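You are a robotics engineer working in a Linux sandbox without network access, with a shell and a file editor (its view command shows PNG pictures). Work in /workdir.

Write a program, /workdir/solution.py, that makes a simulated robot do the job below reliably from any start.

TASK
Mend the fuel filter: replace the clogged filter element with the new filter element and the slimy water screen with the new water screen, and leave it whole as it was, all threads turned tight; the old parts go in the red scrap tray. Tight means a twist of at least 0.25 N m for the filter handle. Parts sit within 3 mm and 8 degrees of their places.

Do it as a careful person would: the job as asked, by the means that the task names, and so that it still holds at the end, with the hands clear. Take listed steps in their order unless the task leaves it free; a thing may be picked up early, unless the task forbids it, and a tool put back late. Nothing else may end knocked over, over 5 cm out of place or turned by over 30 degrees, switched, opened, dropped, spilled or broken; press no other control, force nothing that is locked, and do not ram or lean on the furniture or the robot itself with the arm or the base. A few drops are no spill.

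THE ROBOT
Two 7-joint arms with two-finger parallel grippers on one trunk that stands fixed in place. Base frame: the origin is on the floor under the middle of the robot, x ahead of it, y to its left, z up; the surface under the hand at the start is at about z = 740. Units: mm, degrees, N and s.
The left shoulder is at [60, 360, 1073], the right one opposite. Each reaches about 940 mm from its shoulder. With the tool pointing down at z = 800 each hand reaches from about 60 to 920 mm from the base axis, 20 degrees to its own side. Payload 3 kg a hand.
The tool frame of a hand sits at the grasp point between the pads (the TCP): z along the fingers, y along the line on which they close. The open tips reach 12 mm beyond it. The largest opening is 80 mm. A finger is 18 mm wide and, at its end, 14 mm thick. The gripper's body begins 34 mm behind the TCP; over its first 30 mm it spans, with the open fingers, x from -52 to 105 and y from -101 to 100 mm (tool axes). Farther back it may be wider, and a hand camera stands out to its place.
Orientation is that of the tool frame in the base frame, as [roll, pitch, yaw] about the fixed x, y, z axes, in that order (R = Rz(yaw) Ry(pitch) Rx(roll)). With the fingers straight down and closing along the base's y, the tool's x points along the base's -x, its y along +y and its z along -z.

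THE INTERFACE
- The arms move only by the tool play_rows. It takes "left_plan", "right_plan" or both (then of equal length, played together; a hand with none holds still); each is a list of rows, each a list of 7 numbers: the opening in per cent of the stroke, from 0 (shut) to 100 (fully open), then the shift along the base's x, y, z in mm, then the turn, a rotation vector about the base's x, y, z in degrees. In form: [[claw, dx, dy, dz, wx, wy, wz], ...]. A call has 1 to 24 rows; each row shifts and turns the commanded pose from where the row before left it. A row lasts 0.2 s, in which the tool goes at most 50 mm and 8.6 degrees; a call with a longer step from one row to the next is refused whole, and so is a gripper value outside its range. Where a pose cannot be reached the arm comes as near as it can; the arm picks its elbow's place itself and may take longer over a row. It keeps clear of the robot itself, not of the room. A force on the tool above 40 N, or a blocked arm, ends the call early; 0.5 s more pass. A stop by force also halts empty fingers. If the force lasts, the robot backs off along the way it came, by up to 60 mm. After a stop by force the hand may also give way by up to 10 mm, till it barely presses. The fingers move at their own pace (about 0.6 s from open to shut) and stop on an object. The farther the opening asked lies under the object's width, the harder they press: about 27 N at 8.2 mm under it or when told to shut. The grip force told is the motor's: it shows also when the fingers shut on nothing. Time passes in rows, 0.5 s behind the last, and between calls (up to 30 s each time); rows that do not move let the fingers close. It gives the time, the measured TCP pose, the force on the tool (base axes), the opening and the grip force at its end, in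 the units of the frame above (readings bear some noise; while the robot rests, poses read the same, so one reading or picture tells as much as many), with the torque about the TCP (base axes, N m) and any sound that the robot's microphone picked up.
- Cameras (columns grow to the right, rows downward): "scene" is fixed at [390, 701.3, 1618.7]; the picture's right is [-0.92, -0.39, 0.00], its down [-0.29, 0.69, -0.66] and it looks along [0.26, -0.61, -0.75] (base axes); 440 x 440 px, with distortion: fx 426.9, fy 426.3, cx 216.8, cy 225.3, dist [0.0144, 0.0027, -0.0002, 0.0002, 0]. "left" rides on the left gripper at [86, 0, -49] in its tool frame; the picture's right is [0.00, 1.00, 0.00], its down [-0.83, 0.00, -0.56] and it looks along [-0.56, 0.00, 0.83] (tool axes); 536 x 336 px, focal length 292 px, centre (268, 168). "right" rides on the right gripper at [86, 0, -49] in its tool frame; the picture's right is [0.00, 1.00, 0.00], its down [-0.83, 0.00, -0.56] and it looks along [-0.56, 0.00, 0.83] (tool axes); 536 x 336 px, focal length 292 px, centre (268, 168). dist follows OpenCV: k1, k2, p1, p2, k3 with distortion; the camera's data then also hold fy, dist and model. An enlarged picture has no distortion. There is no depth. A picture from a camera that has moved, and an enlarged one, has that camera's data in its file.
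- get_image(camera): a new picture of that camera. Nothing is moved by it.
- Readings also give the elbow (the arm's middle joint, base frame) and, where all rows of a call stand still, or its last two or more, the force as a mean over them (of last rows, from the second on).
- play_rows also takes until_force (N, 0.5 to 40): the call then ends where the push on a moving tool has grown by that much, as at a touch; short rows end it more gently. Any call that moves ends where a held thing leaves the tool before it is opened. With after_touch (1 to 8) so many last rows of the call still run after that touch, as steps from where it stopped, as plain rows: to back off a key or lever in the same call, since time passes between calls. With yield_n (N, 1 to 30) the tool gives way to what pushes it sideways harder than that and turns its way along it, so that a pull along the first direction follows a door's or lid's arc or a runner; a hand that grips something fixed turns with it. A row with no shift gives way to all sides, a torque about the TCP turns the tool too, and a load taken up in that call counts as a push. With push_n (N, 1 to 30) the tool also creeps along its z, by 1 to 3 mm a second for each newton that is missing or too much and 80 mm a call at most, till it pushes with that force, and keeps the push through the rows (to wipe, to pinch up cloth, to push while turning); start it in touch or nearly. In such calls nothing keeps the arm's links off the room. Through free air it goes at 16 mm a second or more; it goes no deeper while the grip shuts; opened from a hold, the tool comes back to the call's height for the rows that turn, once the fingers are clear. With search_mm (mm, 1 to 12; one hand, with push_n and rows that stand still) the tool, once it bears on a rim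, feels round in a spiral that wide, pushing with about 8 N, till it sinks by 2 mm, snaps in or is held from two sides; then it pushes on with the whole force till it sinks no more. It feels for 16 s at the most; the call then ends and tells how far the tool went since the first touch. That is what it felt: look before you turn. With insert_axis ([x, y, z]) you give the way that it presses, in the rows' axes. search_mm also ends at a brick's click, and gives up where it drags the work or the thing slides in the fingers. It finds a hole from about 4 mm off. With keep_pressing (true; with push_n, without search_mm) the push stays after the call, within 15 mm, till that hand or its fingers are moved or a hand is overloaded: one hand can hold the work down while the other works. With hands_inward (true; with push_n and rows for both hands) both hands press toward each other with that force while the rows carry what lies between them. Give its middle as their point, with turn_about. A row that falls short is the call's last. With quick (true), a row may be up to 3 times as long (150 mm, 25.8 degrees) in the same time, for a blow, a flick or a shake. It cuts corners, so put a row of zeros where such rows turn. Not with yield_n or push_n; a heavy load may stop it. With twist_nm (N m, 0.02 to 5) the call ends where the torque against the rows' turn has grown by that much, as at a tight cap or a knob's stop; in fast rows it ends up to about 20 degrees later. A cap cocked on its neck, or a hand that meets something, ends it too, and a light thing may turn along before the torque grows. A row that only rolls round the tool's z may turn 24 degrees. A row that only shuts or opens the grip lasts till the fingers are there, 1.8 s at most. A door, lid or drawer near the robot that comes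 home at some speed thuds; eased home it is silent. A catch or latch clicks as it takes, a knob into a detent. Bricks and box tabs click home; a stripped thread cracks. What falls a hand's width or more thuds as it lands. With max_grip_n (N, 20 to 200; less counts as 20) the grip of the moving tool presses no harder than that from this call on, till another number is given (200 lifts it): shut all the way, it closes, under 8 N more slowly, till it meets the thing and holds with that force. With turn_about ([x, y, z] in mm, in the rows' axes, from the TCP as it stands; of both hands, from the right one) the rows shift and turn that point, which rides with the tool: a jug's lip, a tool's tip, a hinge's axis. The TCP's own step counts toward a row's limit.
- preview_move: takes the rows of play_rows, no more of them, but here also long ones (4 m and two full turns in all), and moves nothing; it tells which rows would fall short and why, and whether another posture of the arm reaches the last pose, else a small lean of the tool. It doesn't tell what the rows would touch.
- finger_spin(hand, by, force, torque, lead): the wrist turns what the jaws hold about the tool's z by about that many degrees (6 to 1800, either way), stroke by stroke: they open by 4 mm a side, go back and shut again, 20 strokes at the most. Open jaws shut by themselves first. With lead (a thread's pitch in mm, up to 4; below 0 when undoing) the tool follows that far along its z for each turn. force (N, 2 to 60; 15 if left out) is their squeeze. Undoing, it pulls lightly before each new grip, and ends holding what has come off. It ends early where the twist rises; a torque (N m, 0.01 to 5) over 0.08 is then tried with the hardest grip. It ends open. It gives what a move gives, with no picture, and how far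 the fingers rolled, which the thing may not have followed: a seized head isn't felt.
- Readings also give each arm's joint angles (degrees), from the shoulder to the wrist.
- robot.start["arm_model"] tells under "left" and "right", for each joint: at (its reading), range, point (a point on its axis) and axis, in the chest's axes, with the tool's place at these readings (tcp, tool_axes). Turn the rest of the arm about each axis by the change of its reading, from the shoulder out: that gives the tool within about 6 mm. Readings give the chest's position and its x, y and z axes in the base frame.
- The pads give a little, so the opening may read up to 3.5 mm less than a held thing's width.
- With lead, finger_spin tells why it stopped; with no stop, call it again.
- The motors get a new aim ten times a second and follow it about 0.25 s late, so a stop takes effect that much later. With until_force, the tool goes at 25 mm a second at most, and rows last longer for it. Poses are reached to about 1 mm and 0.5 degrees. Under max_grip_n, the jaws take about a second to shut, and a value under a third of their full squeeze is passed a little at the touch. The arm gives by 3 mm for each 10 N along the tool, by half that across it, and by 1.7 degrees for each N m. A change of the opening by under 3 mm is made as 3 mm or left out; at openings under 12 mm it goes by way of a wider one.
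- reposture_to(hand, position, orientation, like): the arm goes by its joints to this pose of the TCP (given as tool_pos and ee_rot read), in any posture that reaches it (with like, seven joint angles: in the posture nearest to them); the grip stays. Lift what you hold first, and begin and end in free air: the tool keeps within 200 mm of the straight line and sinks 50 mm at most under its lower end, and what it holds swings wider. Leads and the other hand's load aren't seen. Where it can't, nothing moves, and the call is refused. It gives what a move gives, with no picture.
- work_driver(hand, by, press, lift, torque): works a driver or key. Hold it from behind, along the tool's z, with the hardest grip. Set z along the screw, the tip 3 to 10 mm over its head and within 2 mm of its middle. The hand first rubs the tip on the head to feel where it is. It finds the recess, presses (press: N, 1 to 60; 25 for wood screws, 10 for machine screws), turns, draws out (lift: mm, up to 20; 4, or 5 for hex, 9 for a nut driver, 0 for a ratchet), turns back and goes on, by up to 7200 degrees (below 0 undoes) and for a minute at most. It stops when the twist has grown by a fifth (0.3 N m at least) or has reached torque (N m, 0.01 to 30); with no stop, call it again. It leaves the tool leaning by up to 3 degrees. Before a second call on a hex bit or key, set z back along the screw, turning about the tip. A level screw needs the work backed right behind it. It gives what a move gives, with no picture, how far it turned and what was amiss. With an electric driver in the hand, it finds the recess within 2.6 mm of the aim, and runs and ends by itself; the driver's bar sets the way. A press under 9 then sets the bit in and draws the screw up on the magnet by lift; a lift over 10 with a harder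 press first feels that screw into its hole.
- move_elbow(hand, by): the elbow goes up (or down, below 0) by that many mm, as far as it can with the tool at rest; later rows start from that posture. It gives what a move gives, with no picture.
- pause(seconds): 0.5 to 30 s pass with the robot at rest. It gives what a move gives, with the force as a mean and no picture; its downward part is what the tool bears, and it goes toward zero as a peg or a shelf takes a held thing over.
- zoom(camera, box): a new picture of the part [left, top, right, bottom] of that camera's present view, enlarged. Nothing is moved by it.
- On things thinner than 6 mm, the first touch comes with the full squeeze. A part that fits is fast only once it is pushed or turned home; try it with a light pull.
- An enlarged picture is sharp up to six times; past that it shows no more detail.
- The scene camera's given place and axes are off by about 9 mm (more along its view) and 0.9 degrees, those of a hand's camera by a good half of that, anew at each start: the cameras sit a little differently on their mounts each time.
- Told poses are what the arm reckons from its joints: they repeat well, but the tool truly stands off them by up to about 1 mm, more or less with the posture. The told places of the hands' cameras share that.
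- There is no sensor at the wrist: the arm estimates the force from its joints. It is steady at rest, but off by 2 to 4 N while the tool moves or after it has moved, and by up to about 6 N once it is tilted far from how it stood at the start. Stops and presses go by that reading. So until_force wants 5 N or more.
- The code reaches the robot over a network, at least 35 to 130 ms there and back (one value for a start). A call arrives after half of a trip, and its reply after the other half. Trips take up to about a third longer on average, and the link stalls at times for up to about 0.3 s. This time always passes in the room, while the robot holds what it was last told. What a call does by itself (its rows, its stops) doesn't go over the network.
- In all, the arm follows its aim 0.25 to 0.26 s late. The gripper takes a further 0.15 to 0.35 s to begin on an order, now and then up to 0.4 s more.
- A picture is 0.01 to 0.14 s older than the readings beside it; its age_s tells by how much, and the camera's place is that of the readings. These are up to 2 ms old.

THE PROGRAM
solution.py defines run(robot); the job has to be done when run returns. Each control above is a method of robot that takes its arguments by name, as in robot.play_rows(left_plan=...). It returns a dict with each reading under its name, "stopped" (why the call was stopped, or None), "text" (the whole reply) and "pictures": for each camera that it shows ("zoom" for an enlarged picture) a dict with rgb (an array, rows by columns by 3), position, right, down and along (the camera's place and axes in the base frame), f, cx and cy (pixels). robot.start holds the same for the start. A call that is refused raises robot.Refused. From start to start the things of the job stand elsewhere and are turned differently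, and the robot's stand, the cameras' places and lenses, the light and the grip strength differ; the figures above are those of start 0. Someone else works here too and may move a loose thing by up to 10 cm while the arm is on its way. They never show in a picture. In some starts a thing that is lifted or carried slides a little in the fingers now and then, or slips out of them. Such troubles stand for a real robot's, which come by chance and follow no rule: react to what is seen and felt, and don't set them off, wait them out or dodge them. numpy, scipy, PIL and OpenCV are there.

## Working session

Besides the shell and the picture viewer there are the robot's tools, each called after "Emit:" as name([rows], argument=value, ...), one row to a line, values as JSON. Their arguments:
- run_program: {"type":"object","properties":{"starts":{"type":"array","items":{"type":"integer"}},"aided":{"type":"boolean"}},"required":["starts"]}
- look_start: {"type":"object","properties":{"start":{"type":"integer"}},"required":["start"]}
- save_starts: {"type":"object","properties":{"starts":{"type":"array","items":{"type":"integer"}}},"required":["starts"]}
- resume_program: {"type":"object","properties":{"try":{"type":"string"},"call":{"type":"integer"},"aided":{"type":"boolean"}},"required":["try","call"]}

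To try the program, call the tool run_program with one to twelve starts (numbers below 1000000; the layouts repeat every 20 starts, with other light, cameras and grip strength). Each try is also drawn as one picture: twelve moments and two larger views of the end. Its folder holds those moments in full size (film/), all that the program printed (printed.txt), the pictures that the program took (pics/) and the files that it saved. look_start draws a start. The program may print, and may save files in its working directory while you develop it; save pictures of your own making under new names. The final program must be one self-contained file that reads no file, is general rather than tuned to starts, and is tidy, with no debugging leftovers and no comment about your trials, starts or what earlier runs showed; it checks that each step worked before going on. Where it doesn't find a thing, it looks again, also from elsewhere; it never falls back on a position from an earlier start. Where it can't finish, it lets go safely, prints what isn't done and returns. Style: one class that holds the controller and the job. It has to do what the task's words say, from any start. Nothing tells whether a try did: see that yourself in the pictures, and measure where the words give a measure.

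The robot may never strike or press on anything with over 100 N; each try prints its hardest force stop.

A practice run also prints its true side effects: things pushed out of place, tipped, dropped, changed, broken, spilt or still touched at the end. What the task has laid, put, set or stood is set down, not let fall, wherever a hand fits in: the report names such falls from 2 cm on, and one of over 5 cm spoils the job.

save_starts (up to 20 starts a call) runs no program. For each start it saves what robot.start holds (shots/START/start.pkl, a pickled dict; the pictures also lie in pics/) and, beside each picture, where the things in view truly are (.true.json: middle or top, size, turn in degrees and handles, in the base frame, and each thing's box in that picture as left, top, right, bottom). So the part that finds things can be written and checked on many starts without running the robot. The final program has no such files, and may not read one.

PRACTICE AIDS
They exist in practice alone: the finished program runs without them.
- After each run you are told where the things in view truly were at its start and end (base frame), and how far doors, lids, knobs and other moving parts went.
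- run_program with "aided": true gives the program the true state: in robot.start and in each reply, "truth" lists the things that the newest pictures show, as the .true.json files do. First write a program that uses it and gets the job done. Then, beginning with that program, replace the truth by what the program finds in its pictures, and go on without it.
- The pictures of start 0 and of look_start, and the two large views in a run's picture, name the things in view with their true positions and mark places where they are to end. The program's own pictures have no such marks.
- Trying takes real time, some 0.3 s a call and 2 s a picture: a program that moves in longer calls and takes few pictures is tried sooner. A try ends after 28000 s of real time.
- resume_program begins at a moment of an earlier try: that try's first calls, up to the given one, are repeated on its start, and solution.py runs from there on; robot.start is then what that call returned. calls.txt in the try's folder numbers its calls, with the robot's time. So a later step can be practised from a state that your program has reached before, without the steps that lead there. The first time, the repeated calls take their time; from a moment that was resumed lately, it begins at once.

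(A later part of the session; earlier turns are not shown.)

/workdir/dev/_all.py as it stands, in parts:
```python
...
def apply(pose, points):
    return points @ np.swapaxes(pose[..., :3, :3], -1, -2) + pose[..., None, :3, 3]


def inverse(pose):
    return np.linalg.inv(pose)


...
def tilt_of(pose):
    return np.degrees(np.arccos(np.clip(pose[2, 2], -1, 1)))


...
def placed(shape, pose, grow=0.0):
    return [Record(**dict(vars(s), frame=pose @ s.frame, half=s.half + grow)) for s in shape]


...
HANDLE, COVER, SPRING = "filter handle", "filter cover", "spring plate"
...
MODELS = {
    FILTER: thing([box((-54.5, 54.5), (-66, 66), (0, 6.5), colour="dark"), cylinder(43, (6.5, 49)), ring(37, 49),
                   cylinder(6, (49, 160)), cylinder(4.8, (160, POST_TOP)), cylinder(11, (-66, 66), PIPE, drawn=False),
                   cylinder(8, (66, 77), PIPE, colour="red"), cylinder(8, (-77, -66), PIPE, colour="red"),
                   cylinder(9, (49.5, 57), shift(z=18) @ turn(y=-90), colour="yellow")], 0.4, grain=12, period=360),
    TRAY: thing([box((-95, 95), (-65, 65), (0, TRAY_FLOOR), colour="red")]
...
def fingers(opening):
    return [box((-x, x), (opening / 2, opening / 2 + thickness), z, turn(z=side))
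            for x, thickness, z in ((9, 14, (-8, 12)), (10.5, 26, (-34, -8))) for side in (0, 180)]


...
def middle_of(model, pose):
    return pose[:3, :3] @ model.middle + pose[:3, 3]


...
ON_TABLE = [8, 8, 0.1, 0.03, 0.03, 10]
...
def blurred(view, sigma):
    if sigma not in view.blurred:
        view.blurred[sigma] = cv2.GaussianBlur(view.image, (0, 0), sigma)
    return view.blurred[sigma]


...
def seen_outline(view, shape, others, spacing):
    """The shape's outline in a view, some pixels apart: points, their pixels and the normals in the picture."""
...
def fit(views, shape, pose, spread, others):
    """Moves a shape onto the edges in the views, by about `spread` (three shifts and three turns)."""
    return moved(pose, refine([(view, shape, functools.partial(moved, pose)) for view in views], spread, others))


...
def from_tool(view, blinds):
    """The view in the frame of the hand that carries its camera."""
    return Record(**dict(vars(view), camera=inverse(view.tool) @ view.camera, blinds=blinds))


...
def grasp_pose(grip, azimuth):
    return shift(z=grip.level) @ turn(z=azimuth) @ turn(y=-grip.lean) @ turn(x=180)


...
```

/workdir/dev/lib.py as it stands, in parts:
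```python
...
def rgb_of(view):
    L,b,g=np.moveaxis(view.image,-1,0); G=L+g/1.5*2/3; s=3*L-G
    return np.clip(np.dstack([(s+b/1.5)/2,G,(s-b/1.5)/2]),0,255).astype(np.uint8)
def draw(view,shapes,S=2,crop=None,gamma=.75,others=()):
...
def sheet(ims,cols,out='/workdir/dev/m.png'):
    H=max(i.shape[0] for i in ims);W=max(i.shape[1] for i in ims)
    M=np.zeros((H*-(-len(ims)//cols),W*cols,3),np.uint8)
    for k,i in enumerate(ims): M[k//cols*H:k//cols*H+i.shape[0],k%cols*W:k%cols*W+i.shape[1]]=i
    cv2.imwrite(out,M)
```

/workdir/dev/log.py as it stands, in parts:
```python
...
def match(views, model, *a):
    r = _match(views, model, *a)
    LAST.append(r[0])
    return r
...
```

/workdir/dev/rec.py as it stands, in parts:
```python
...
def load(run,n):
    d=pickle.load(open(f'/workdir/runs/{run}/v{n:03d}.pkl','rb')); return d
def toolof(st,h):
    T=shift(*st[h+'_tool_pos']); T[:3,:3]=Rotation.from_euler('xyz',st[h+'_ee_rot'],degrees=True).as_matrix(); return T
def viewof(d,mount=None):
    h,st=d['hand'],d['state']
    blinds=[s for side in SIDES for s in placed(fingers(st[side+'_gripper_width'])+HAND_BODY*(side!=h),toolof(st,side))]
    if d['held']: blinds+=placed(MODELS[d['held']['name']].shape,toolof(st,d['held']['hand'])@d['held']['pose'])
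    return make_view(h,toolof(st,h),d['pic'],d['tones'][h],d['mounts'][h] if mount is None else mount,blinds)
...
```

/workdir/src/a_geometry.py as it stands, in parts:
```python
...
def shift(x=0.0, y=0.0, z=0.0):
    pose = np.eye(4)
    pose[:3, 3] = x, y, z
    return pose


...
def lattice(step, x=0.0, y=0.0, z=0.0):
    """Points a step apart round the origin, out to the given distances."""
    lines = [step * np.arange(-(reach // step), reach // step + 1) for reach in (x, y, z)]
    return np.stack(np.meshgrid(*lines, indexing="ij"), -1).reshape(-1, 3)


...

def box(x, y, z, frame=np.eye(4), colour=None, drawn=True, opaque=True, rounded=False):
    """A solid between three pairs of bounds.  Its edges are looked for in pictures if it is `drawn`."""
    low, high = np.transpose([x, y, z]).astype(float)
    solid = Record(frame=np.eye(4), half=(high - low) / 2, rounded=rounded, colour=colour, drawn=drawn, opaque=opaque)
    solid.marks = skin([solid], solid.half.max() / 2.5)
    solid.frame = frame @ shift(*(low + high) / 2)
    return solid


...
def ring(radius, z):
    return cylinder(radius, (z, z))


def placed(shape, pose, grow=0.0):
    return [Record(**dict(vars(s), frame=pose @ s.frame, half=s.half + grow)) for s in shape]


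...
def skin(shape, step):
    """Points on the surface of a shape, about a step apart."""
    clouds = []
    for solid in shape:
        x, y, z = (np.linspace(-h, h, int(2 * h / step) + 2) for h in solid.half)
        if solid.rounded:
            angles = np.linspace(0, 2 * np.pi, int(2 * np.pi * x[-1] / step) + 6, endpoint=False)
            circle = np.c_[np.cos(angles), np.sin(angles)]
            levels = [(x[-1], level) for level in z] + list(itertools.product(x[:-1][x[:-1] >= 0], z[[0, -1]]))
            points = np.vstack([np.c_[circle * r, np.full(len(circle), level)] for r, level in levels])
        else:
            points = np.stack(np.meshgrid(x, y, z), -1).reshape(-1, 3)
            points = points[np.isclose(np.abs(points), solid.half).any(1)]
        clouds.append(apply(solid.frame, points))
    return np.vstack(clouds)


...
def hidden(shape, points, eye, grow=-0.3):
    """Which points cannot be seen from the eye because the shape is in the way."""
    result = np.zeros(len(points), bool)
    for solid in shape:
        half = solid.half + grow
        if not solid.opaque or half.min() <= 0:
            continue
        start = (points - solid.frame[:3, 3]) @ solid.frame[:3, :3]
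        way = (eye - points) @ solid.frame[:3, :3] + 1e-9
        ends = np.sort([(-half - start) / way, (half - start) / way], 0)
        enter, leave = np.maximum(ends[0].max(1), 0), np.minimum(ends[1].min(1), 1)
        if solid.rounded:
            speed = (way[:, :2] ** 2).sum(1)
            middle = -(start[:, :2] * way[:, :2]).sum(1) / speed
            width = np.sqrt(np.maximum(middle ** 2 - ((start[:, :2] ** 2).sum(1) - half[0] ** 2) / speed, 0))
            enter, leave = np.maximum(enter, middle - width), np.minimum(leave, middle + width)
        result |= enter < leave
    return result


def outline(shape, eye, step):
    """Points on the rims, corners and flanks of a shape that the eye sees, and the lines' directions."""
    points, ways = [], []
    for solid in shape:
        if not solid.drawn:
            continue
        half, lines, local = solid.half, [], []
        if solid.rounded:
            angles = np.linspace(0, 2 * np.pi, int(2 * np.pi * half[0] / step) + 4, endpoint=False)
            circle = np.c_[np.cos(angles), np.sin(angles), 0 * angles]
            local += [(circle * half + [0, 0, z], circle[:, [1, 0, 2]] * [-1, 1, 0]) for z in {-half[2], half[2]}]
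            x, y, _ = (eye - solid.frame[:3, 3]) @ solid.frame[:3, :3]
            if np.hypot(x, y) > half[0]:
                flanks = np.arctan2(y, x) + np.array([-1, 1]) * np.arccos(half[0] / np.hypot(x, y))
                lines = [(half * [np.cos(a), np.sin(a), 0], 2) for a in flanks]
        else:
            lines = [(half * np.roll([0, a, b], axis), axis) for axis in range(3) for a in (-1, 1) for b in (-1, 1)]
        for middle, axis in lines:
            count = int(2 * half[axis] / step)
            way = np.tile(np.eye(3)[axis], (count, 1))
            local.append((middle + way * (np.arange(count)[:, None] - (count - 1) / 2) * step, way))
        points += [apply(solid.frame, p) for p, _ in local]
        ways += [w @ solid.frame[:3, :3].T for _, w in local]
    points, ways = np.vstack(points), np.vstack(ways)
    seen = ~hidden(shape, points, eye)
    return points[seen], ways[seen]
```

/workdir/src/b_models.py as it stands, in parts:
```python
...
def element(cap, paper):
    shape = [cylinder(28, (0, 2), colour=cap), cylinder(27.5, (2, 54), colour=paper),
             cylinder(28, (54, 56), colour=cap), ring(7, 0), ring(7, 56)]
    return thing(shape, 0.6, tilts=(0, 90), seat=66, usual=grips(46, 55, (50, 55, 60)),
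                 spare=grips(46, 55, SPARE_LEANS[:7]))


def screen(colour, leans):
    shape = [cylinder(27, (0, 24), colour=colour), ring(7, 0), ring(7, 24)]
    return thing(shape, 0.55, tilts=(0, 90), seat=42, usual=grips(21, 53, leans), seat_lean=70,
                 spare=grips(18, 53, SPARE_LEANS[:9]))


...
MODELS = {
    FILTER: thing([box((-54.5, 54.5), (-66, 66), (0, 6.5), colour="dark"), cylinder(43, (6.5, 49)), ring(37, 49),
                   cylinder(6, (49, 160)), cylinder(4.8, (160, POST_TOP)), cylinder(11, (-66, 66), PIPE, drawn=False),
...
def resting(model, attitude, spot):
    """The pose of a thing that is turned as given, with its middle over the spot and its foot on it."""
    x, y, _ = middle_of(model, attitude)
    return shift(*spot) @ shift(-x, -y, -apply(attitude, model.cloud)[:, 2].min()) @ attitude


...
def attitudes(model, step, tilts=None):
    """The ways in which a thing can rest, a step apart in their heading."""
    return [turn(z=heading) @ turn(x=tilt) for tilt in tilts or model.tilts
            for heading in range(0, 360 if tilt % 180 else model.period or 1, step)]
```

```bash
cd /workdir && f(){ grep -v "post shift" $1 | sed -e 's/filter //; s/water //; s/stopped in row/@/; s/the force on.*//' | cut -c1-150; }; echo 23; f runs/019_start23/log.txt | sed -n '/plan cover/,$p' | grep -v "rec.* s=0.[0-4]" | head -130
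```

```text
23
[129] t=230 plan cover -> table cpu=7.1 ('right', 0, 0, [8.0, -35.0, 1.0, 140.0, 1.0, 75.0, -171.0], array([ 760. , -110. ,  857.7]))
  rec v27 cover n=1 s=1.19 at [639.5  60.2 838.6] err [-0.5  0.2 -2.2  0.1]
  pinch cover 31.5 27.8 [-1.1, 1.0, 1.9]
  held v28 cover ok=True scores [54. 51.] change [-1.8  1.1  2.5 -0.  -0.7 -0. ] err [-1.5 -0.5 -2.1  0.1]
   [142] t=246 right z=[760.0, -109.3, 1056.4] F=[-3.3, 1.1, -0.2] Tz=-0.04 w=22.0 {} @ 7 (right hand): the held thing left the tool; the comma 
MISHAP RuntimeError: the cover is not in the fingers [142]
  rec v37 cover n=2 s=0.51 at [ 818.4 -195.7  776. ] err [-4.6  4.3 -0.   0. ]
  rec v46 cover n=2 s=0.50 at [ 817.6 -194.8  775.9] err [-5.4  5.2 -0.1 -0. ]
  rec v65 cover n=2 s=0.51 at [ 820.  -195.3  775.9] err [-3.   4.7 -0.1  0. ]
[217] t=415 plan spring plate -> table cpu=3.7 ('right', 0, 165, [68.0, -52.0, -42.0, 138.0, -32.0, 86.0, 56.0], array([ 440. , -290. ,  760.2]))
  rec v87 spring plate n=1 s=1.39 at [639.8  60.2 869.9] err [-0.2  0.2 -1.1  0.1]
  pinch spring plate 25.1 28.9 [-1.2, 0.8, 2.2]
  held v88 spring plate ok=True scores [153. 137.] change [-0.8 -0.1 -0.2  0.  -0.5  0. ] err [-0.   0.1  0.6  0.4]
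  held v89 spring plate ok=False scores [124. 151.] change [-4.7 -0.4  6.  -0.   4.4  0. ] err [ 5.  -1.8 -5.6  4.4]
  held v90 spring plate ok=True scores [137. 147.] change [ 0.8  0.1 -1.2  0.  -1.4 -0. ] err [ 4.9 -1.7 -4.  -2.7]
   [233] t=438 right z=[435.8, -288.4, 760.1] F=[-3.2, 1.2, -0.4] Tz=0.17 w=25.1 {'until_force': 7} @ 22 (right hand): 
  release spring plate [ 435.8 -288.4  760.1] [-3.2, 1.2, -0.4]
  rec v91 spring plate n=1 s=1.53 at [ 436.5 -287.9  749.2] err [0.5 0.1 0.2 0. ]
[252] t=477 plan clogged element -> scrap tray cpu=2.2 ('left', 50, 60, [-3.0, -35.0, 6.0, 140.0, -49.0, 57.0, -96.0], array([524.8, 237.7, 790.2]))
  rec v103 clogged element n=1 s=1.21 at [638.5  59.3 831.1] err [-1.5 -0.7 -2.9  0.4]
  pinch clogged element 55.5 28.7 [-1.7, 0.9, 2.4]
  held v104 clogged element ok=True scores [100. 115.] change [-2.3 -0.3  3.2 -0.   0.8 -0. ] err [-0.2 -0.2 -3.5  0.8]
  held v105 clogged element ok=True scores [64. 66.] change [ 1.6 -0.3  1.2  0.   2.   0.1] err [-0.8  0.9 -3.1  1.1]
  rec v106 scrap tray n=1 s=0.89 at [513.4 290.  757.7] err [-0.6 -1.   0.7  0. ]
   [269] t=502 left z=[524.9, 236.0, 791.4] F=[-0.6, 0.2, 2.1] Tz=-0.04 w=55.5 {'until_force': 7} @ 22 (left hand): 
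  release clogged element [524.9 236.  791.4] [-0.6, 0.2, 2.1]
  rec v107 clogged element n=1 s=0.78 at [523.1 236.1 772.2] err [-1.9  0.1  0.2  0. ]
[279] t=516 plan slimy screen -> scrap tray cpu=0.6 ('left', 25, -120, [7.0, -34.0, -1.0, 135.0, 64.0, 107.0, 71.0], array([506.9, 316.1, 765.2]))
  rec v110 slimy screen n=1 s=1.58 at [639.4  59.8 792.6] err [-0.6 -0.2 -1.4  0.1]
  pinch slimy screen 52.8 28.5 [-1.0, 1.2, 1.3]
  held v111 slimy screen ok=True scores [120. 136.] change [-4.6  0.1 -2.4 -0.  -5.8 -0.1] err [ 0.1  0.7 -0.2  0.1]
  held v112 slimy screen ok=True scores [75. 52.] change [-0.4  0.3  0.5 -0.  -0.3 -0. ] err [-0.4  0.2 -1.1 -0.6]
  rec v113 scrap tray n=1 s=0.75 at [512.5 291.1 757.8] err [-1.5  0.1  0.8  0. ]
MISHAP RuntimeError: the tray is not to be seen [295]
  held v114 slimy screen ok=True scores [75. 78.] change [-0.   0.2  0.1 -0.   0.1 -0. ] err [-0.6  0.3 -1.3 -0.7]
   preview: left hand would fall short: row 2, 3, 4, 5 (row 2: joint 7 at its end (1 is at the shoulder); short by 31.0 mm and 7.0 degrees; another po
  held v115 slimy screen ok=True scores [129. 133.] change [-2.1  0.1  1.3 -0.1  2.7 -0.4] err [-1.5  2.  -3.7  1.5]
   [304] t=549 left z=[702.1, -125.6, 761.1] F=[-1.3, 0.1, 2.9] Tz=0.15 w=52.4 {'until_force': 7} @ 21 (left hand): 
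  release slimy screen [ 702.1 -125.6  761.1] [-1.3, 0.1, 2.9]
  rec v116 slimy screen n=1 s=1.43 at [ 701.5 -122.   752.1] err [-0.5  0.   0.1  0. ]
[314] t=568 plan slimy screen -> scrap tray cpu=1.0 ('left', 25, -15, [-21.0, -37.0, 27.0, 143.0, 27.0, 49.0, -204.0], array([506.9, 316.1, 765.2]))
  rec v119 slimy screen n=1 s=1.38 at [ 700.4 -121.9  752. ] err [-1.6  0.1  0.   0. ]
  pinch slimy screen 53.2 28.8 [-1.3, 0.9, 0.3]
  held v120 slimy screen ok=True scores [133. 136.] change [ 0.  -0.2  0.2  0.   1.5  0.2] err [-2.2  0.9  0.3  0.7]
  held v121 slimy screen ok=False scores [ 90. 138.] change [ -4.9   0.3  -8.3   0.  -21.1   0. ] err [-4.4  1.8  4.7 20.1]
MISHAP RuntimeError: the slimy screen cannot be taken to the scrap tray as it is held [330]
  held v122 slimy screen ok=True scores [ 90. 130.] change [ 1.6  0.1 -2.2 -0.  -0.7 -0.1] err [-3.9  1.4  7.3 20.8]
   [332] t=591 left z=[508.0, 315.4, 765.6] F=[-2.2, 0.7, 1.2] Tz=0.0 w=53.2 {'until_force': 8} @ 13 (left hand): 
  rec v126 cover n=2 s=0.50 at [ 819.1 -196.6  775.9] err [-3.9  3.4 -0.1  0. ]
  rec v136 slimy screen n=1 s=0.77 at [507.  314.1 756.2] err [-2.  -0.9  0.2  0. ]
  rec v159 slimy screen n=1 s=0.80 at [506.4 314.  756.2] err [-2.6 -1.   0.2  0. ]
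  rec v168 slimy screen n=1 s=0.78 at [508.2 315.  756.2] err [-0.8  0.   0.2  0. ]
  rec v176 slimy screen n=1 s=0.71 at [507.4 313.  756.2] err [-1.6 -2.   0.2  0. ]
[419] t=704 plan new screen -> post cpu=0.5 ('left', 50, -120, [10.0, -35.0, -1.0, 136.0, 46.0, 98.0, 68.0], array([639.4,  59.7, 803.2]))
  rec v191 new screen n=1 s=1.35 at [680.6 192.7 752.1] err [-0.4 -0.3  0.1  0. ]
  pinch new screen 52.4 27.8 [-0.9, 1.2, 2.3]
  held v192 new screen ok=True scores [ 96. 101.] change [-1.5  0.4  0.4 -0.   0.5 -0.1] err [-1.   0.3 -2.2  0.5]
  held v193 new screen ok=True scores [94. 96.] change [ 0.9 -0.3 -0.6 -0.   0.3 -0.1] err [-0.6  0.7 -0.9 -0.3]
   [438] t=728 left z=[640.3, 60.8, 893.5] F=[-2.3, 0.7, 1.0] Tz=0.17 w=52.4 {'until_force': 7} @ 3 (left hand): 
   [439] t=736 left z=[640.5, 60.8, 847.2] F=[-2.5, 1.0, 7.4] Tz=0.0 w=52.4 {'push_n': 8, 'search_mm': 7, 'insert_axis': [0, 0, -1]}  
   [440] t=741 left z=[640.3, 60.8, 805.2] F=[-1.2, 0.2, 3.4] Tz=-0.02 w=52.4 {'until_force': 7} @ 19 (left hand): 
  release new screen [640.3  60.8 805.2] [-1.2, 0.2, 3.4]
  rec v194 new screen n=1 s=1.48 at [639.7  60.5 792.4] err [-0.3 -0.5 -1.6  0.3]
[459] t=775 plan new element -> post cpu=0.8 ('left', 50, 19, [70.0, -52.0, -48.0, 137.0, -83.0, 62.0, -107.0], array([639.4,  59.7, 852.2]))
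  rec v206 new element n=1 s=1.23 at [518.   26.5 768.1] err [-1.  -0.5  0.1  0. ]
  pinch new element 55.5 28.9 [-1.7, -0.2, 1.0]
  held v207 new element ok=False scores [ 78. 113.] change [ 1.6 -0.1  7.8  0.   7.4  0. ] err [ 1.7  1.  -3.4  7.4]
  held v208 new element ok=True scores [109. 109.] change [ 0.1 -0.2  0.4  0.  -0.   0. ] err [ 1.6  0.8 -4.3 -7. ]
   [475] t=795 left z=[639.5, 60.0, 962.5] F=[-1.9, 0.4, 1.7] Tz=-0.12 w=55.5 {'until_force': 7} @ 9 (left hand): 
   [476] t=804 left z=[639.5, 59.9, 892.8] F=[-2.2, 1.0, 0.5] Tz=-0.24 w=55.5 {'push_n': 8, 'search_mm': 7, 'insert_axis': [0, 0, -1]}  
   [477] t=806 left z=[639.5, 59.8, 886.6] F=[-1.9, -0.1, 1.0] Tz=-0.16 w=55.5 {'until_force': 7} @ 5 (left hand): 
   [478] t=828 left z=[638.8, 60.6, 852.5] F=[0.8, -3.6, 6.4] Tz=-0.04 w=55.5 {'push_n': 8, 'search_mm': 7, 'insert_axis': [0, 0, -1]}  
  release new element [638.9  60.7 852.8] [-0.7, -4.3, 3.9]
  rec v209 new element n=1 s=0.98 at [638.7  60.5 831.9] err [-1.3 -0.5 -2.1  0.3]
  rec v220 cover n=2 s=0.57 at [591.8  96.7 799.5] err [-231.2  296.7   23.5   90. ]
[499] t=868 plan spring plate -> post cpu=1.0 ('right', 0, 165, [139.0, 47.0, -142.0, 139.0, 27.0, 83.0, -2.0], array([639.4,  59.7, 882.2]))
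  rec v222 spring plate n=1 s=1.48 at [ 436.9 -287.3  749.2] err [0.9 0.7 0.2 0. ]
  pinch spring plate 25.1 28.7 [-1.5, 0.9, -0.6]
  held v223 spring plate ok=True scores [120. 134.] change [-0.3  0.1  1.7  0.  -1.   0. ] err [ 1.1  0.  -1.5  0.4]
  held v224 spring plate ok=True scores [135. 153.] change [-1.8 -0.4 -0.7  0.   0.2 -0. ] err [ 2.2 -0.9 -0.9 -0.8]
   [514] t=888 right z=[638.7, 60.8, 918.0] F=[1.1, 2.9, 0.4] Tz=0.11 w=25.1 {'until_force': 7} @ 15 (right hand): 
   [515] t=899 right z=[639.5, 59.4, 882.3] F=[-0.5, 1.9, 0.9] Tz=0.03 w=25.1 {'push_n': 8, 'search_mm': 7, 'insert_axis': [0, 0, -1]} @ 3 (right hand
  release spring plate [639.6  59.7 882.2] [-1.4, 0.9, 4.7]
  rec v225 spring plate n=1 s=1.45 at [638.9  59.6 870.2] err [-0.1  0.6 -0.8  0.1]
[524] t=909 plan cover -> post cpu=0.0 None
[526] t=915 plan cover -> table cpu=2.0 ('right', 120, -57, [18.0, -35.0, -10.0, 141.0, -37.0, 66.0, -100.0], array([725.2, -75.2, 776.2]))
  rec v228 cover n=1 s=0.93 at [ 824.3 -202.8  775.9] err [ 1.3 -2.8 -0.1  0. ]
MISHAP RuntimeError: the fingers met something on their way to the cover [532]
[537] t=931 plan cover -> post cpu=0.0 None
[539] t=937 plan cover -> table cpu=1.9 ('right', 120, -58, [18.0, -35.0, -9.0, 141.0, -36.0, 66.0, -100.0], array([725.2, -75.2, 776.2]))
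  rec v231 cover n=1 s=0.89 at [ 822.2 -205.8  776. ] err [ 1.2 -4.8 -0.   0. ]
MISHAP RuntimeError: the fingers met something on their way to the cover [546]
[551] t=953 plan cover -> post cpu=0.0 None
[553] t=960 plan cover -> table cpu=2.6 ('right', 120, -58, [15.0, -35.0, -7.0, 141.0, -35.0, 65.0, -101.0], array([725.2, -75.2, 776.2]))
  rec v234 cover n=1 s=0.80 at [ 817.6 -207.1  776. ] err [ 1.6 -2.1 -0.  -0. ]
  pinch cover 70.7 27.5 [-3.5, 6.6, 4.9]
  held v235 cover ok=True scores [71. 59.] change [-3.  -0.1  3.3 -0.1  2.   1.1] err [-0.5 -1.6  0.4 -1.8]
  held v236 cover ok=True scores [63. 66.] change [-0.6  0.1 -0.2 -0.   1.4  0.4] err [-0.3 -1.4  1.9 -2.7]
   [565] t=978 right z=[727.2, -74.3, 781.6] F=[-0.5, 3.9, 0.4] Tz=-0.39 w=70.7 {'until_force': 7} @ 21 (right hand): 
  release cover [727.2 -74.3 781.6] [-0.5, 3.9, 0.4]
  rec v237 cover n=1 s=0.89 at [ 760.5 -110.6  776.2] err [ 1.5 -3.6  1.2 -0. ]
[572] t=987 plan cover -> post cpu=0.0 None
[574] t=992 plan cover -> table cpu=1.0 ('right', 120, -46, [22.0, -35.0, -13.0, 141.0, -38.0, 61.0, -109.0], array([ 705.2, -115.2,  776.2]))
  rec v240 cover n=1 s=0.99 at [ 760.7 -110.4  776.2] err [ 1.7 -3.4  1.2 -0. ]
  pinch cover 70.7 28.1 [-3.4, 6.1, 3.7]
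  held v241 cover ok=True scores [64. 70.] change [ 0.4 -0.6  0.1 -0.   0.5  0.6] err [ 2.1 -1.2  3.3 -0.5]
  held v242 cover ok=True scores [67. 73.] change [-0.3  0.1  0.3 -0.   0.2  0.2] err [ 2.1 -1.1  3.2 -0.3]
   [588] t=1012 right z=[705.9, -114.7, 778.2] F=[-3.2, 5.1, 2.3] Tz=-0.21 w=70.7 {'until_force': 7} @ 21 (right hand): 
  release cover [ 705.9 -114.7  778.2] [-3.2, 5.1, 2.3]
  rec v243 cover n=1 s=1.01 at [ 740.5 -152.1  776.2] err [ 1.5 -4.1  1.2 -0. ]
[595] t=1021 plan cover -> post cpu=0.0 None
[597] t=1032 plan cover -> table cpu=7.0 ('right', 120, -46, [14.0, -34.0, -7.0, 142.0, -33.0, 58.0, -112.0], array([725.2, -75.2, 776.2]))
  rec v246 cover n=1 s=1.02 at [ 740.6 -151.5  776.2] err [ 1.6 -3.5  1.2 -0. ]
  pinch cover 70.7 28.1 [-1.3, 5.6, 2.4]
  held v247 cover ok=True scores [82. 66.] change [-3.2 -0.4  1.8 -0.   0.3  0.6] err [ 0.2 -1.4  1.4 -0.8]
  held v248 cover ok=True scores [80. 85.] change [-0.9  0.4  0.5  0.   0.1 -0.1] err [-0.  -1.1  0.2 -1.4]
   [610] t=1052 right z=[728.3, -75.4, 779.0] F=[-0.1, 4.0, 0.2] Tz=-0.24 w=70.7 {'until_force': 7} @ 21 (right hand): 
  release cover [728.3 -75.4 779. ] [-0.1, 4.0, 0.2]
  rec v249 cover n=1 s=0.98 at [ 762.  -111.4  776.2] err [ 1.  -3.4  1.2 -0. ]
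[617] t=1061 plan cover -> post cpu=0.0 None
[619] t=1066 plan cover -> table cpu=1.4 ('right', 120, -45, [17.0, -35.0, -9.0, 141.0, -35.0, 59.0, -111.0], array([ 705.2, -115.2,  776.2]))
  rec v252 cover n=1 s=1.00 at [ 762.  -111.6  776.2] err [ 1.  -3.6  1.2 -0. ]
  pinch cover 70.7 28.0 [-5.2, 7.3, 5.1]
  held v253 cover ok=True scores [70. 80.] change [-2.9  0.5  1.5 -0.   0.2  0.1] err [-0.5 -1.5  0.9 -0.1]
  held v254 cover ok=True scores [75. 74.] change [-0.4  0.4  0.9 -0.   0.4  0.4] err [-0.2 -1.9  0.4 -0.6]
   [632] t=1086 right z=[707.6, -116.0, 778.6] F=[-1.8, 5.7, 0.8] Tz=-0.21 w=70.7 {'until_force': 7} @ 21 (right hand): 
  release cover [ 707.6 -116.   778.6] [-1.8, 5.7, 0.8]
  rec v255 cover n=1 s=0.96 at [ 741.8 -152.1  776.2] err [ 1.8 -3.1  1.2 -0. ]
[639] t=1095 plan cover -> post cpu=0.0 None
[641] t=1104 plan cover -> table cpu=4.8 ('right', 120, -45, [14.0, -34.0, -7.0, 142.0, -33.0, 58.0, -113.0], array([725.2, -75.2, 776.2]))
```

```bash
cd /workdir && cat >> dev/rec.py <<'EOF'
def true_centre(t): return np.array(t['centre'],float)
def heldviews(pattern):
    out=[]
    for r in sorted(glob.glob('/workdir/runs/'+pattern)):
        r=r.split('/')[-1]
        for f in sorted(glob.glob(f'/workdir/runs/{r}/v*.pkl')):
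            d=pickle.load(open(f,'rb'))
            if d['held'] and d['held']['hand']==d['hand'] and d['box'] is None: out.append((r,int(f[-7:-4]),d))
    return out
def nominal(d):
    g=d['held']['grip']; return inverse(grasp_pose(Record(**g),g['azimuths'][0]))
EOF
cat > dev/t.py <<'EOF'
exec(open('/workdir/dev/rec.py').read())
for r,n,d in heldviews('01[89]*'):
    name=d['held']['name']; t=d['truth'][name]; T=toolof(d['state'],d['hand']); P=T@nominal(d)
    c=apply(P,np.array([[0,0,t['size'][2]/2]]))[0] if (t.get('tilt') or 0)<20 else middle_of(MODELS[name],P)
    e=(true_centre(t)-c)@T[:3,:3]
    if np.abs(e).max()>2 or abs(t['tilt']-tilt_of(P))>2.5: print(r[-2:],n,name[-12:],d['held']['grip']['lean'],'dt',round(d['state']['t']-t['t'],1),e,t['tilt'],round(tilt_of(P),1))
print(t)
EOF
python dev/t.py
```

```text
Traceback (most recent call last):
  File "/workdir/dev/t.py", line 6, in <module>
    if np.abs(e).max()>2 or abs(t['tilt']-tilt_of(P))>2.5: print(r[-2:],n,name[-12:],d['held']['grip']['lean'],'dt',round(d['state']['t']-t['t'],1),e,t['tilt'],round(tilt_of(P),1))
                                                                                                                          ~~~~~~~~~~~~~~~^~~~~~~
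TypeError: unsupported operand type(s) for -: 'float' and 'NoneType'
```

```bash
cd /workdir && sed -i "s/'dt',round(d\['state'\]\['t'\]-t\['t'\],1),//" dev/t.py && python dev/t.py; python - <<'EOF'
exec(open('/workdir/dev/rec.py').read())
d=load('019_start20',53); print(d['state'].keys()); print(d['state']['t'])
EOF
```

```text
20 52 water screen 25 [-3.1  0.3 -1.7] 5 0.4
20 53 water screen 25 [-2.2  0.6 -2.5] 2 2.8
20 54 water screen 25 [-2.2  0.6 -2.5] 2 2.8
23 111 water screen 25 [-2.8 -0.2 -1.7] 6 0.3
23 112 water screen 25 [-3.3 -0.1 -2.3] 1 5.8
23 114 water screen 25 [-3.3 -0.1 -2.3] 1 5.8
23 115 water screen 25 [-2.6 -0.4 -2.1] 1 5.9
23 235 filter cover 120 [-3.1 -0.4  1.4] 90 90.2
23 236 filter cover 120 [-3.5  0.1  1.3] 91 91.6
23 241 filter cover 120 [-3.   0.6  1.4] 90 90.0
23 242 filter cover 120 [-3.1  0.9  1.4] 90 90.4
23 247 filter cover 120 [-4.7 -0.6  2.1] 91 90.5
23 248 filter cover 120 [-4.6 -0.3  1.6] 91 90.0
23 253 filter cover 120 [-3.8 -0.8  1.7] 90 90.1
23 254 filter cover 120 [-4.2 -0.1  1.6] 90 90.0
23 308 filter cover 120 [-2.7  0.5  1.4] 90 89.9
23 309 filter cover 120 [-2.8  0.4  1.7] 91 90.3
23 310 filter cover 120 [-2.6  0.1  1.2] 86 86.0
{'name': 'clogged filter element', 'centre': [470.0, -187.0, 813.0], 'size': [56.0, 56.0, 56.0], 'yaw': -143.0, 'tilt': 0, 'foot_top_z': [785.0, 842.0], 't': None}
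dict_keys(['stopped', 't', 'left_tool_pos', 'left_ee_rot', 'left_ft_force', 'left_torque', 'left_gripper_width', 'left_grasp_force', 'left_joint angles', 'left_elbow', 'right_tool_pos', 'right_ee_rot', 'right_ft_force', 'right_torque', 'right_gripper_width', 'right_grasp_force', 'right_joint angles', 'right_elbow', 'chest position', 'chest axes', 'truth', "left joints allow a turn about the tool's z of", "right joints allow a turn about the tool's z of", 'taken', 'left_mean force', 'right_mean force', '2.22 times; it has an f, cx and cy of its own', '3.73 times; it has an f, cx and cy of its own', '3.77 times; it has an f, cx and cy of its own', '5.89 times; it has an f, cx and cy of its own', '4.87 times; it has an f, cx and cy of its own', 'every row is in reach', 'stopped in row 3 (left hand)', 'stopped in row 4 (left hand)', 'stopped in row 21 (left hand)', 'stopped in row 20 (right hand)', 'stopped in row 22 (right hand)', '3.33 times; it has an f, cx and cy of its own', 'stopped in row 14 (left hand)', '4.00 times; it has an f, cx and cy of its own', '4.12 times; it has an f, cx and cy of its own', '5.95 times; it has an f, cx and cy of its own', '5.69 times; it has an f, cx and cy of its own', '3.57 times; it has an f, cx and cy of its own'])
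384.8
```

```bash
cd /workdir && cat > dev/t.py <<'EOF'
exec(open('/workdir/dev/rec.py').read())
ims=[]
for r,n in (('019_start20',53),('019_start20',118),('019_start20',170),('019_start23',89),('019_start34',28),('019_start23',88)):
    d=load(r,n); v=viewof(d); own=from_tool(v,fingers(d['state'][d['hand']+'_gripper_width']))
    m=MODELS[d['held']['name']]
    ims.append(cv2.resize(draw(own,[placed(m.shape,nominal(d))],2)[0:672,236:836],None,fx=.75,fy=.75,interpolation=cv2.INTER_AREA))
sheet(ims,3)
EOF
python dev/t.py
```

```text
(no output)
```

View /workdir/dev/m.png

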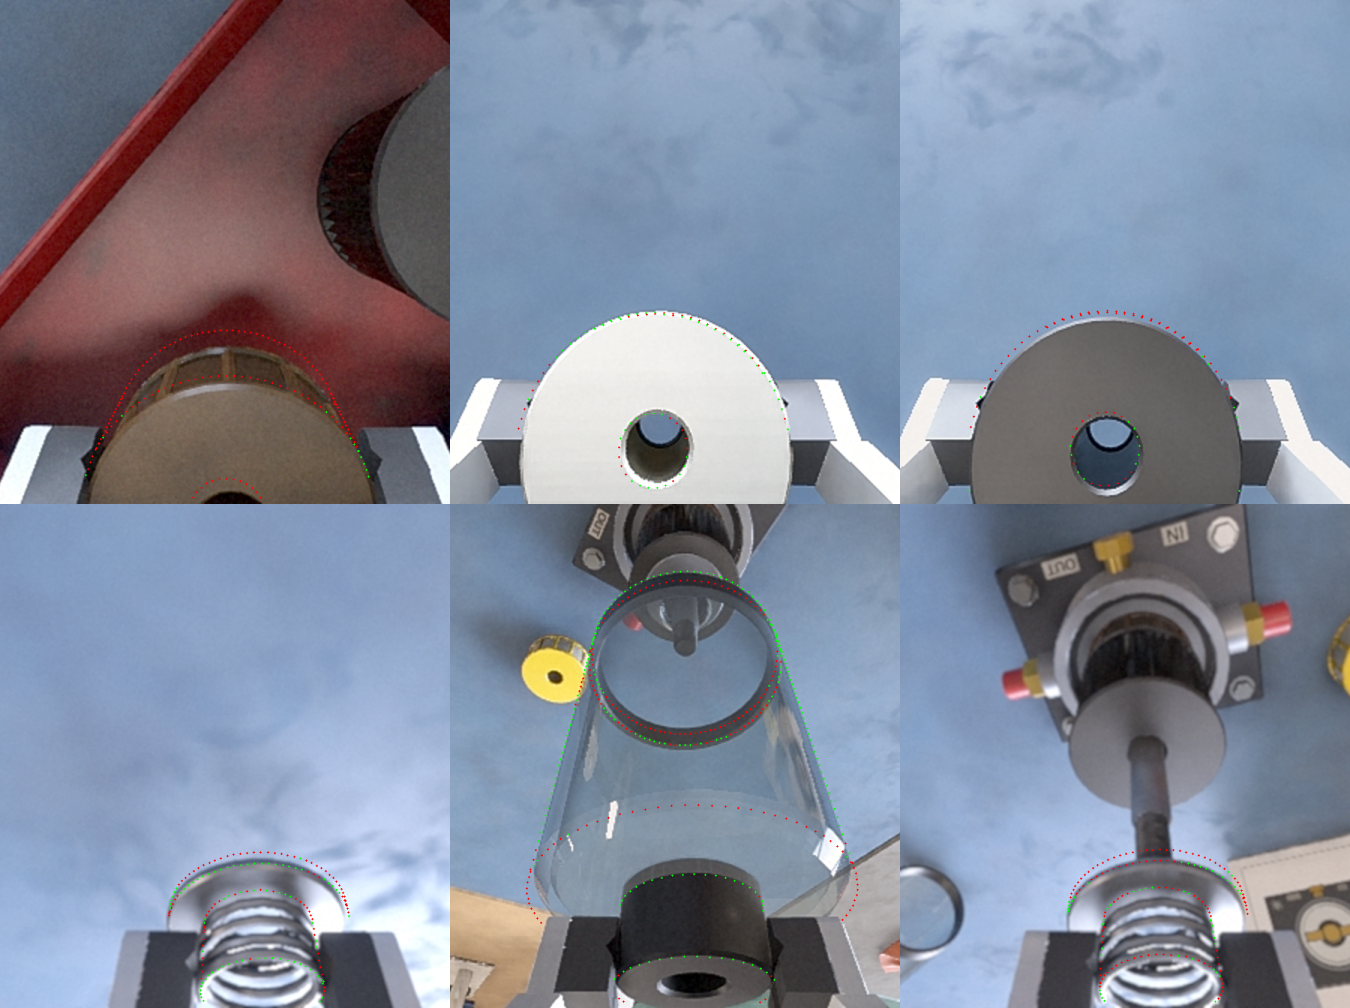

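```bash
cd /workdir && cat > dev/t.py <<'EOF'
exec(open('/workdir/dev/rec.py').read())
ims=[]
for r,n in (('019_start34',30),('019_start34',34),('019_start34',35),('019_start23',228),('019_start23',36),('019_start23',37),('019_start25',33),('019_start25',34),('019_start20',29)):
    d=load(r,n); v=viewof(d); t=d['truth'][COVER]; print(n,t,d['box'])
    ims.append((255*(rgb_of(v)/255)**.8).astype(np.uint8)[...,])
sheet(ims,3)
EOF
python dev/t.py
```

```text
30 {'name': 'filter cover', 'centre': [612.0, 66.0, 799.0], 'size': [71.0, 71.0, 119.0], 'yaw': -90.0, 'tilt': 0, 'foot_top_z': [740.0, 859.0], 't': None} None
34 {'name': 'filter cover', 'centre': [612.0, 66.0, 799.0], 'size': [71.0, 71.0, 119.0], 'yaw': -90.0, 'tilt': 0, 'foot_top_z': [740.0, 859.0], 't': None} [52, 123, 206, 219]
35 {'name': 'filter cover', 'centre': [612.0, 66.0, 799.0], 'size': [71.0, 71.0, 119.0], 'yaw': -90.0, 'tilt': 0, 'foot_top_z': [740.0, 859.0], 't': None} [402, 126, 536, 210]
228 {'name': 'filter cover', 'centre': [823.0, -200.0, 776.0], 'size': [71.0, 71.0, 119.0], 'yaw': -148.0, 'tilt': 90, 'foot_top_z': [727.0, 825.0], 't': None} None
36 {'name': 'filter cover', 'centre': [823.0, -200.0, 776.0], 'size': [71.0, 71.0, 119.0], 'yaw': -148.0, 'tilt': 90, 'foot_top_z': [727.0, 825.0], 't': None} [0, 223, 103, 287]
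37 {'name': 'filter cover', 'centre': [823.0, -200.0, 776.0], 'size': [71.0, 71.0, 119.0], 'yaw': -148.0, 'tilt': 90, 'foot_top_z': [727.0, 825.0], 't': None} [254, 212, 385, 294]
33 {'name': 'filter cover', 'centre': [638.0, 10.0, 875.0], 'size': [71.0, 71.0, 119.0], 'yaw': -101.0, 'tilt': 8, 'foot_top_z': [811.0, 938.0], 't': None} [5, 152, 155, 246]
34 {'name': 'filter cover', 'centre': [638.0, 10.0, 875.0], 'size': [71.0, 71.0, 119.0], 'yaw': -101.0, 'tilt': 8, 'foot_top_z': [811.0, 938.0], 't': None} [388, 162, 532, 253]
29 {'name': 'filter cover', 'centre': [439.0, -130.0, 799.0], 'size': [71.0, 71.0, 119.0], 'yaw': -90.0, 'tilt': 0, 'foot_top_z': [740.0, 859.0], 't': None} None
```

View /workdir/dev/m.png

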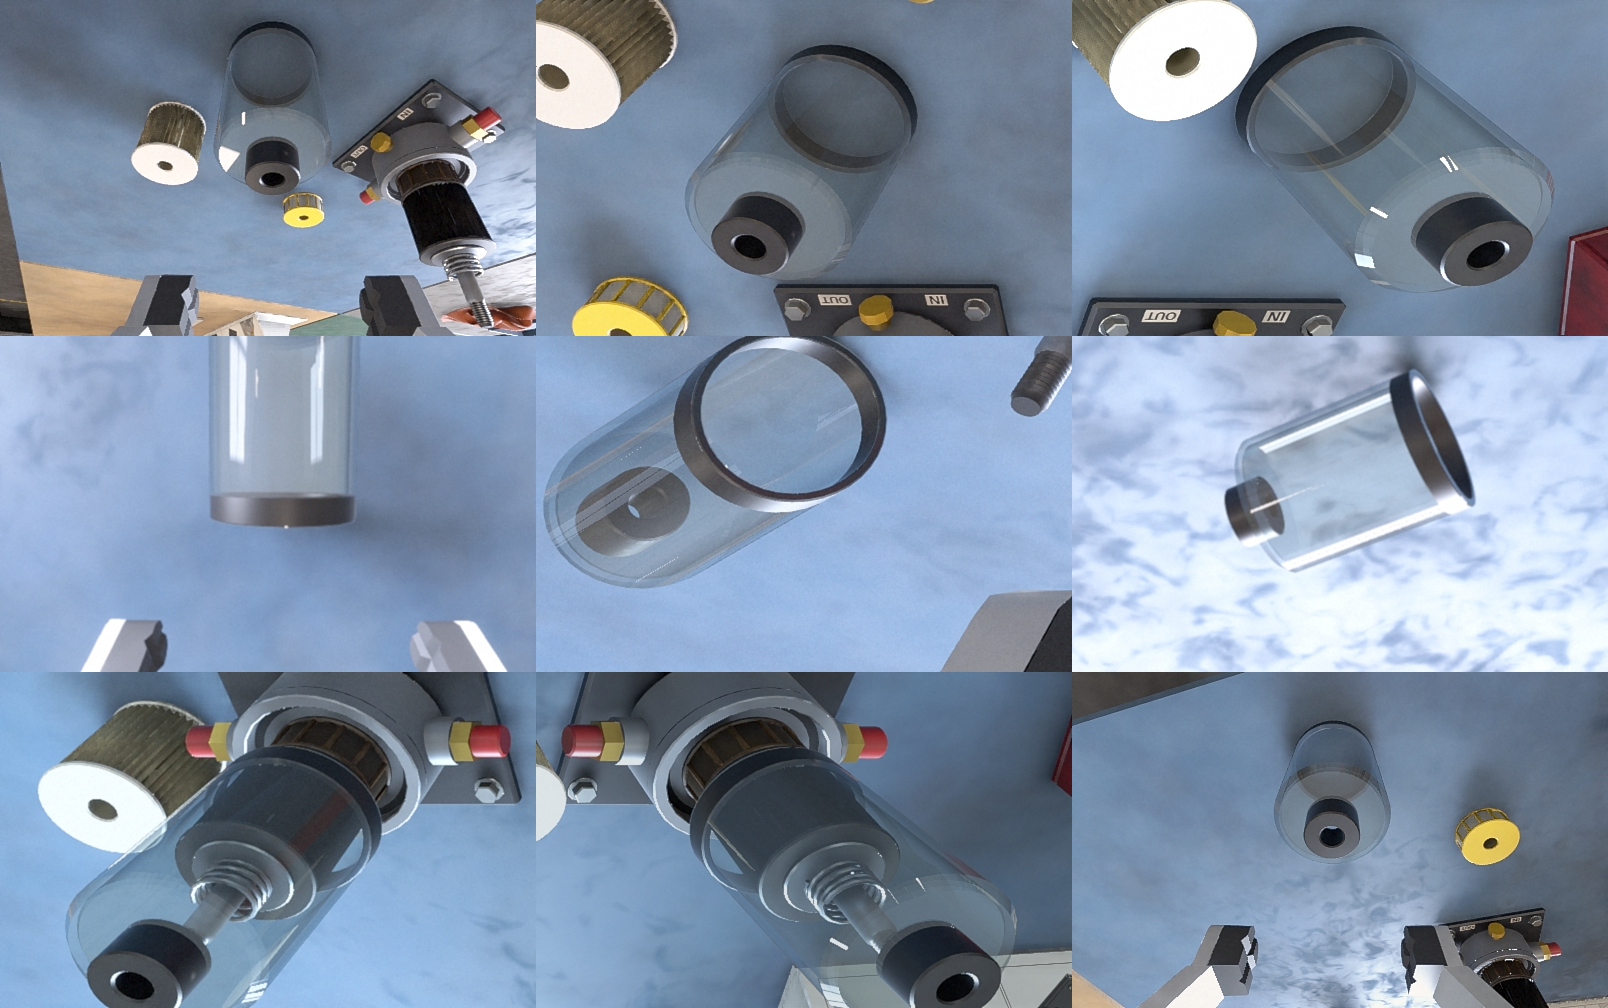

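```bash
cd /workdir && python - <<'EOF'
p='src/a_geometry.py'; s=open(p).read()
old=s[s.index('def box('):s.index('def placed(')]
new='''def box(x, y, z, frame=np.eye(4), colour=None, drawn=True, opaque=True, rounded=False, bore=0):
    """A solid between three pairs of bounds.  Its edges are looked for in pictures if it is `drawn`."""
    low, high = np.transpose([x, y, z]).astype(float)
    solid = Record(frame=np.eye(4), half=(high - low) / 2, rounded=rounded, bore=bore, colour=colour, drawn=drawn,
                   opaque=opaque)
    solid.marks = skin([solid], solid.half.max() / 2.5)
    solid.frame = frame @ shift(*(low + high) / 2)
    return solid


def cylinder(radius, z, frame=np.eye(4), **looks):
    return box((-radius, radius), (-radius, radius), z, frame, rounded=True, **looks)


'''
s=s.replace(old,new)
s=s.replace('''            levels = [(x[-1], level) for level in z] + list(itertools.product(x[:-1][x[:-1] >= 0], z[[0, -1]]))
''','''            levels = [(x[-1], level) for level in z] + [(r, end) for r in x[:-1] if r >= solid.bore for end in z[[0, -1]]]
''')
s=s.replace('''            enter, leave = np.maximum(enter, middle - width), np.minimum(leave, middle + width)
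''','''            enter, leave = np.maximum(enter, middle - width), np.minimum(leave, middle + width)
            widest = np.max([np.hypot(*(start + share[:, None] * way)[:, :2].T) for share in (enter, leave)], 0)
            leave[widest < solid.bore - grow] = 0
''')
old=s[s.index("            angles = np.linspace(0, 2 * np.pi, int(2 * np.pi * half[0] / step) + 4"):s.index("            x, y, _ = (eye - solid.frame")]
new='''            for radius, z in itertools.product({half[0], solid.bore} - {0}, {-half[2], half[2]}):
                angles = np.linspace(0, 2 * np.pi, int(2 * np.pi * radius / step) + 4, endpoint=False)
                circle = np.c_[np.cos(angles), np.sin(angles), 0 * angles]
                local.append((circle * radius + [0, 0, z], circle[:, [1, 0, 2]] * [-1, 1, 0]))
'''
s=s.replace(old,new)
open(p,'w').write(s)
p='src/b_models.py'; s=open(p).read()
s=s.replace('''    shape = [cylinder(28, (0, 2), colour=cap), cylinder(27.5, (2, 54), colour=paper),
             cylinder(28, (54, 56), colour=cap), ring(7, 0), ring(7, 56)]
''','''    shape = [cylinder(28, (0, 2), colour=cap, bore=7), cylinder(27.5, (2, 54), colour=paper, bore=7),
             cylinder(28, (54, 56), colour=cap, bore=7)]
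''')
s=s.replace("shape = [cylinder(27, (0, 24), colour=colour), ring(7, 0), ring(7, 24)]","shape = [cylinder(27, (0, 24), colour=colour, bore=7)]")
s=s.replace("cylinder(43, (6.5, 49)), ring(37, 49),","cylinder(43, (6.5, 49)), cylinder(37, (49, 49)),")
open(p,'w').write(s)
EOF
cat > dev/dims.py <<'EOF'
exec(open('/workdir/dev/rec.py').read())
def truepose(t,name):
    m=MODELS[name]; P=shift(*t['centre'])@shift(z=-t['size'][2]/2); return P
# standing covers
def shape_of(q):
    R,ri,h,g,top,k0,kr,kb,k1=q
    return [cylinder(R,(0,h),colour='dark',bore=ri),cylinder(g,(h,top),opaque=False),cylinder(kr,(k0,k1),colour='dark',bore=kb)]
S=[]
for r,n,P in (('019_start34',34,None),('019_start34',35,None),('019_start34',30,None),('019_start20',29,None),('019_start23',37,1),('019_start23',36,1),('019_start23',237,1),('019_start23',243,1)):
    d=load(r,n); v=viewof(d); t=d['truth'][COVER]
    if P is None: P=shift(*t['centre'][:2],740)
    else:
        m=MODELS[COVER]; P=match([v],m,m.shape,[resting(m,a,(*t['centre'][:2],740)) for a in attitudes(m,15,(90,))],lattice(4,12,12),ON_TABLE,[])[1]
    S.append([v,P])
q=np.array([35.5,32.5,9,34.5,98,100,16,6.5,118.5])
def strength(v,sh):
    p,px,n=seen_outline(v,sh,[],3); im=blurred(v,.7)
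    f=lambda x: np.stack([map_coordinates(im[...,c],[x[:,1],x[:,0]],order=1) for c in range(3)],-1)
    return np.minimum(np.linalg.norm(f(px+.7*n)-f(px-.7*n),axis=1),15).sum()
for it in range(4):
    for s in S: 
        for _ in range(2): s[1]=fit([s[0]],shape_of(q),s[1],[5,5,1,.3,.3,5],[])
    for k in range(8):
        ds=np.arange(-3,3.1,.25) if k in (2,4,5) else np.arange(-1.5,1.6,.25)
        sc=[sum(strength(v,placed(shape_of(q+np.eye(9)[k]*x),P)) for v,P in S) for x in ds]
        q[k]+=ds[np.argmax(sc)]
    print(np.round(q,2).tolist())
sheet([draw(v,[placed(shape_of(q),P)],3,400) for v,P in S],4)
EOF
export OMP_NUM_THREADS=1 OPENBLAS_NUM_THREADS=1; python dev/dims.py
```

```text
[34.75, 34.0, 8.75, 34.75, 99.5, 99.25, 15.75, 6.75, 118.5]
[34.5, 34.75, 9.0, 34.75, 99.75, 99.0, 15.75, 6.75, 118.5]
[34.5, 34.75, 9.25, 34.75, 100.0, 99.0, 15.75, 6.75, 118.5]
[34.5, 34.75, 9.5, 34.75, 100.25, 98.5, 15.75, 6.75, 118.5]
```

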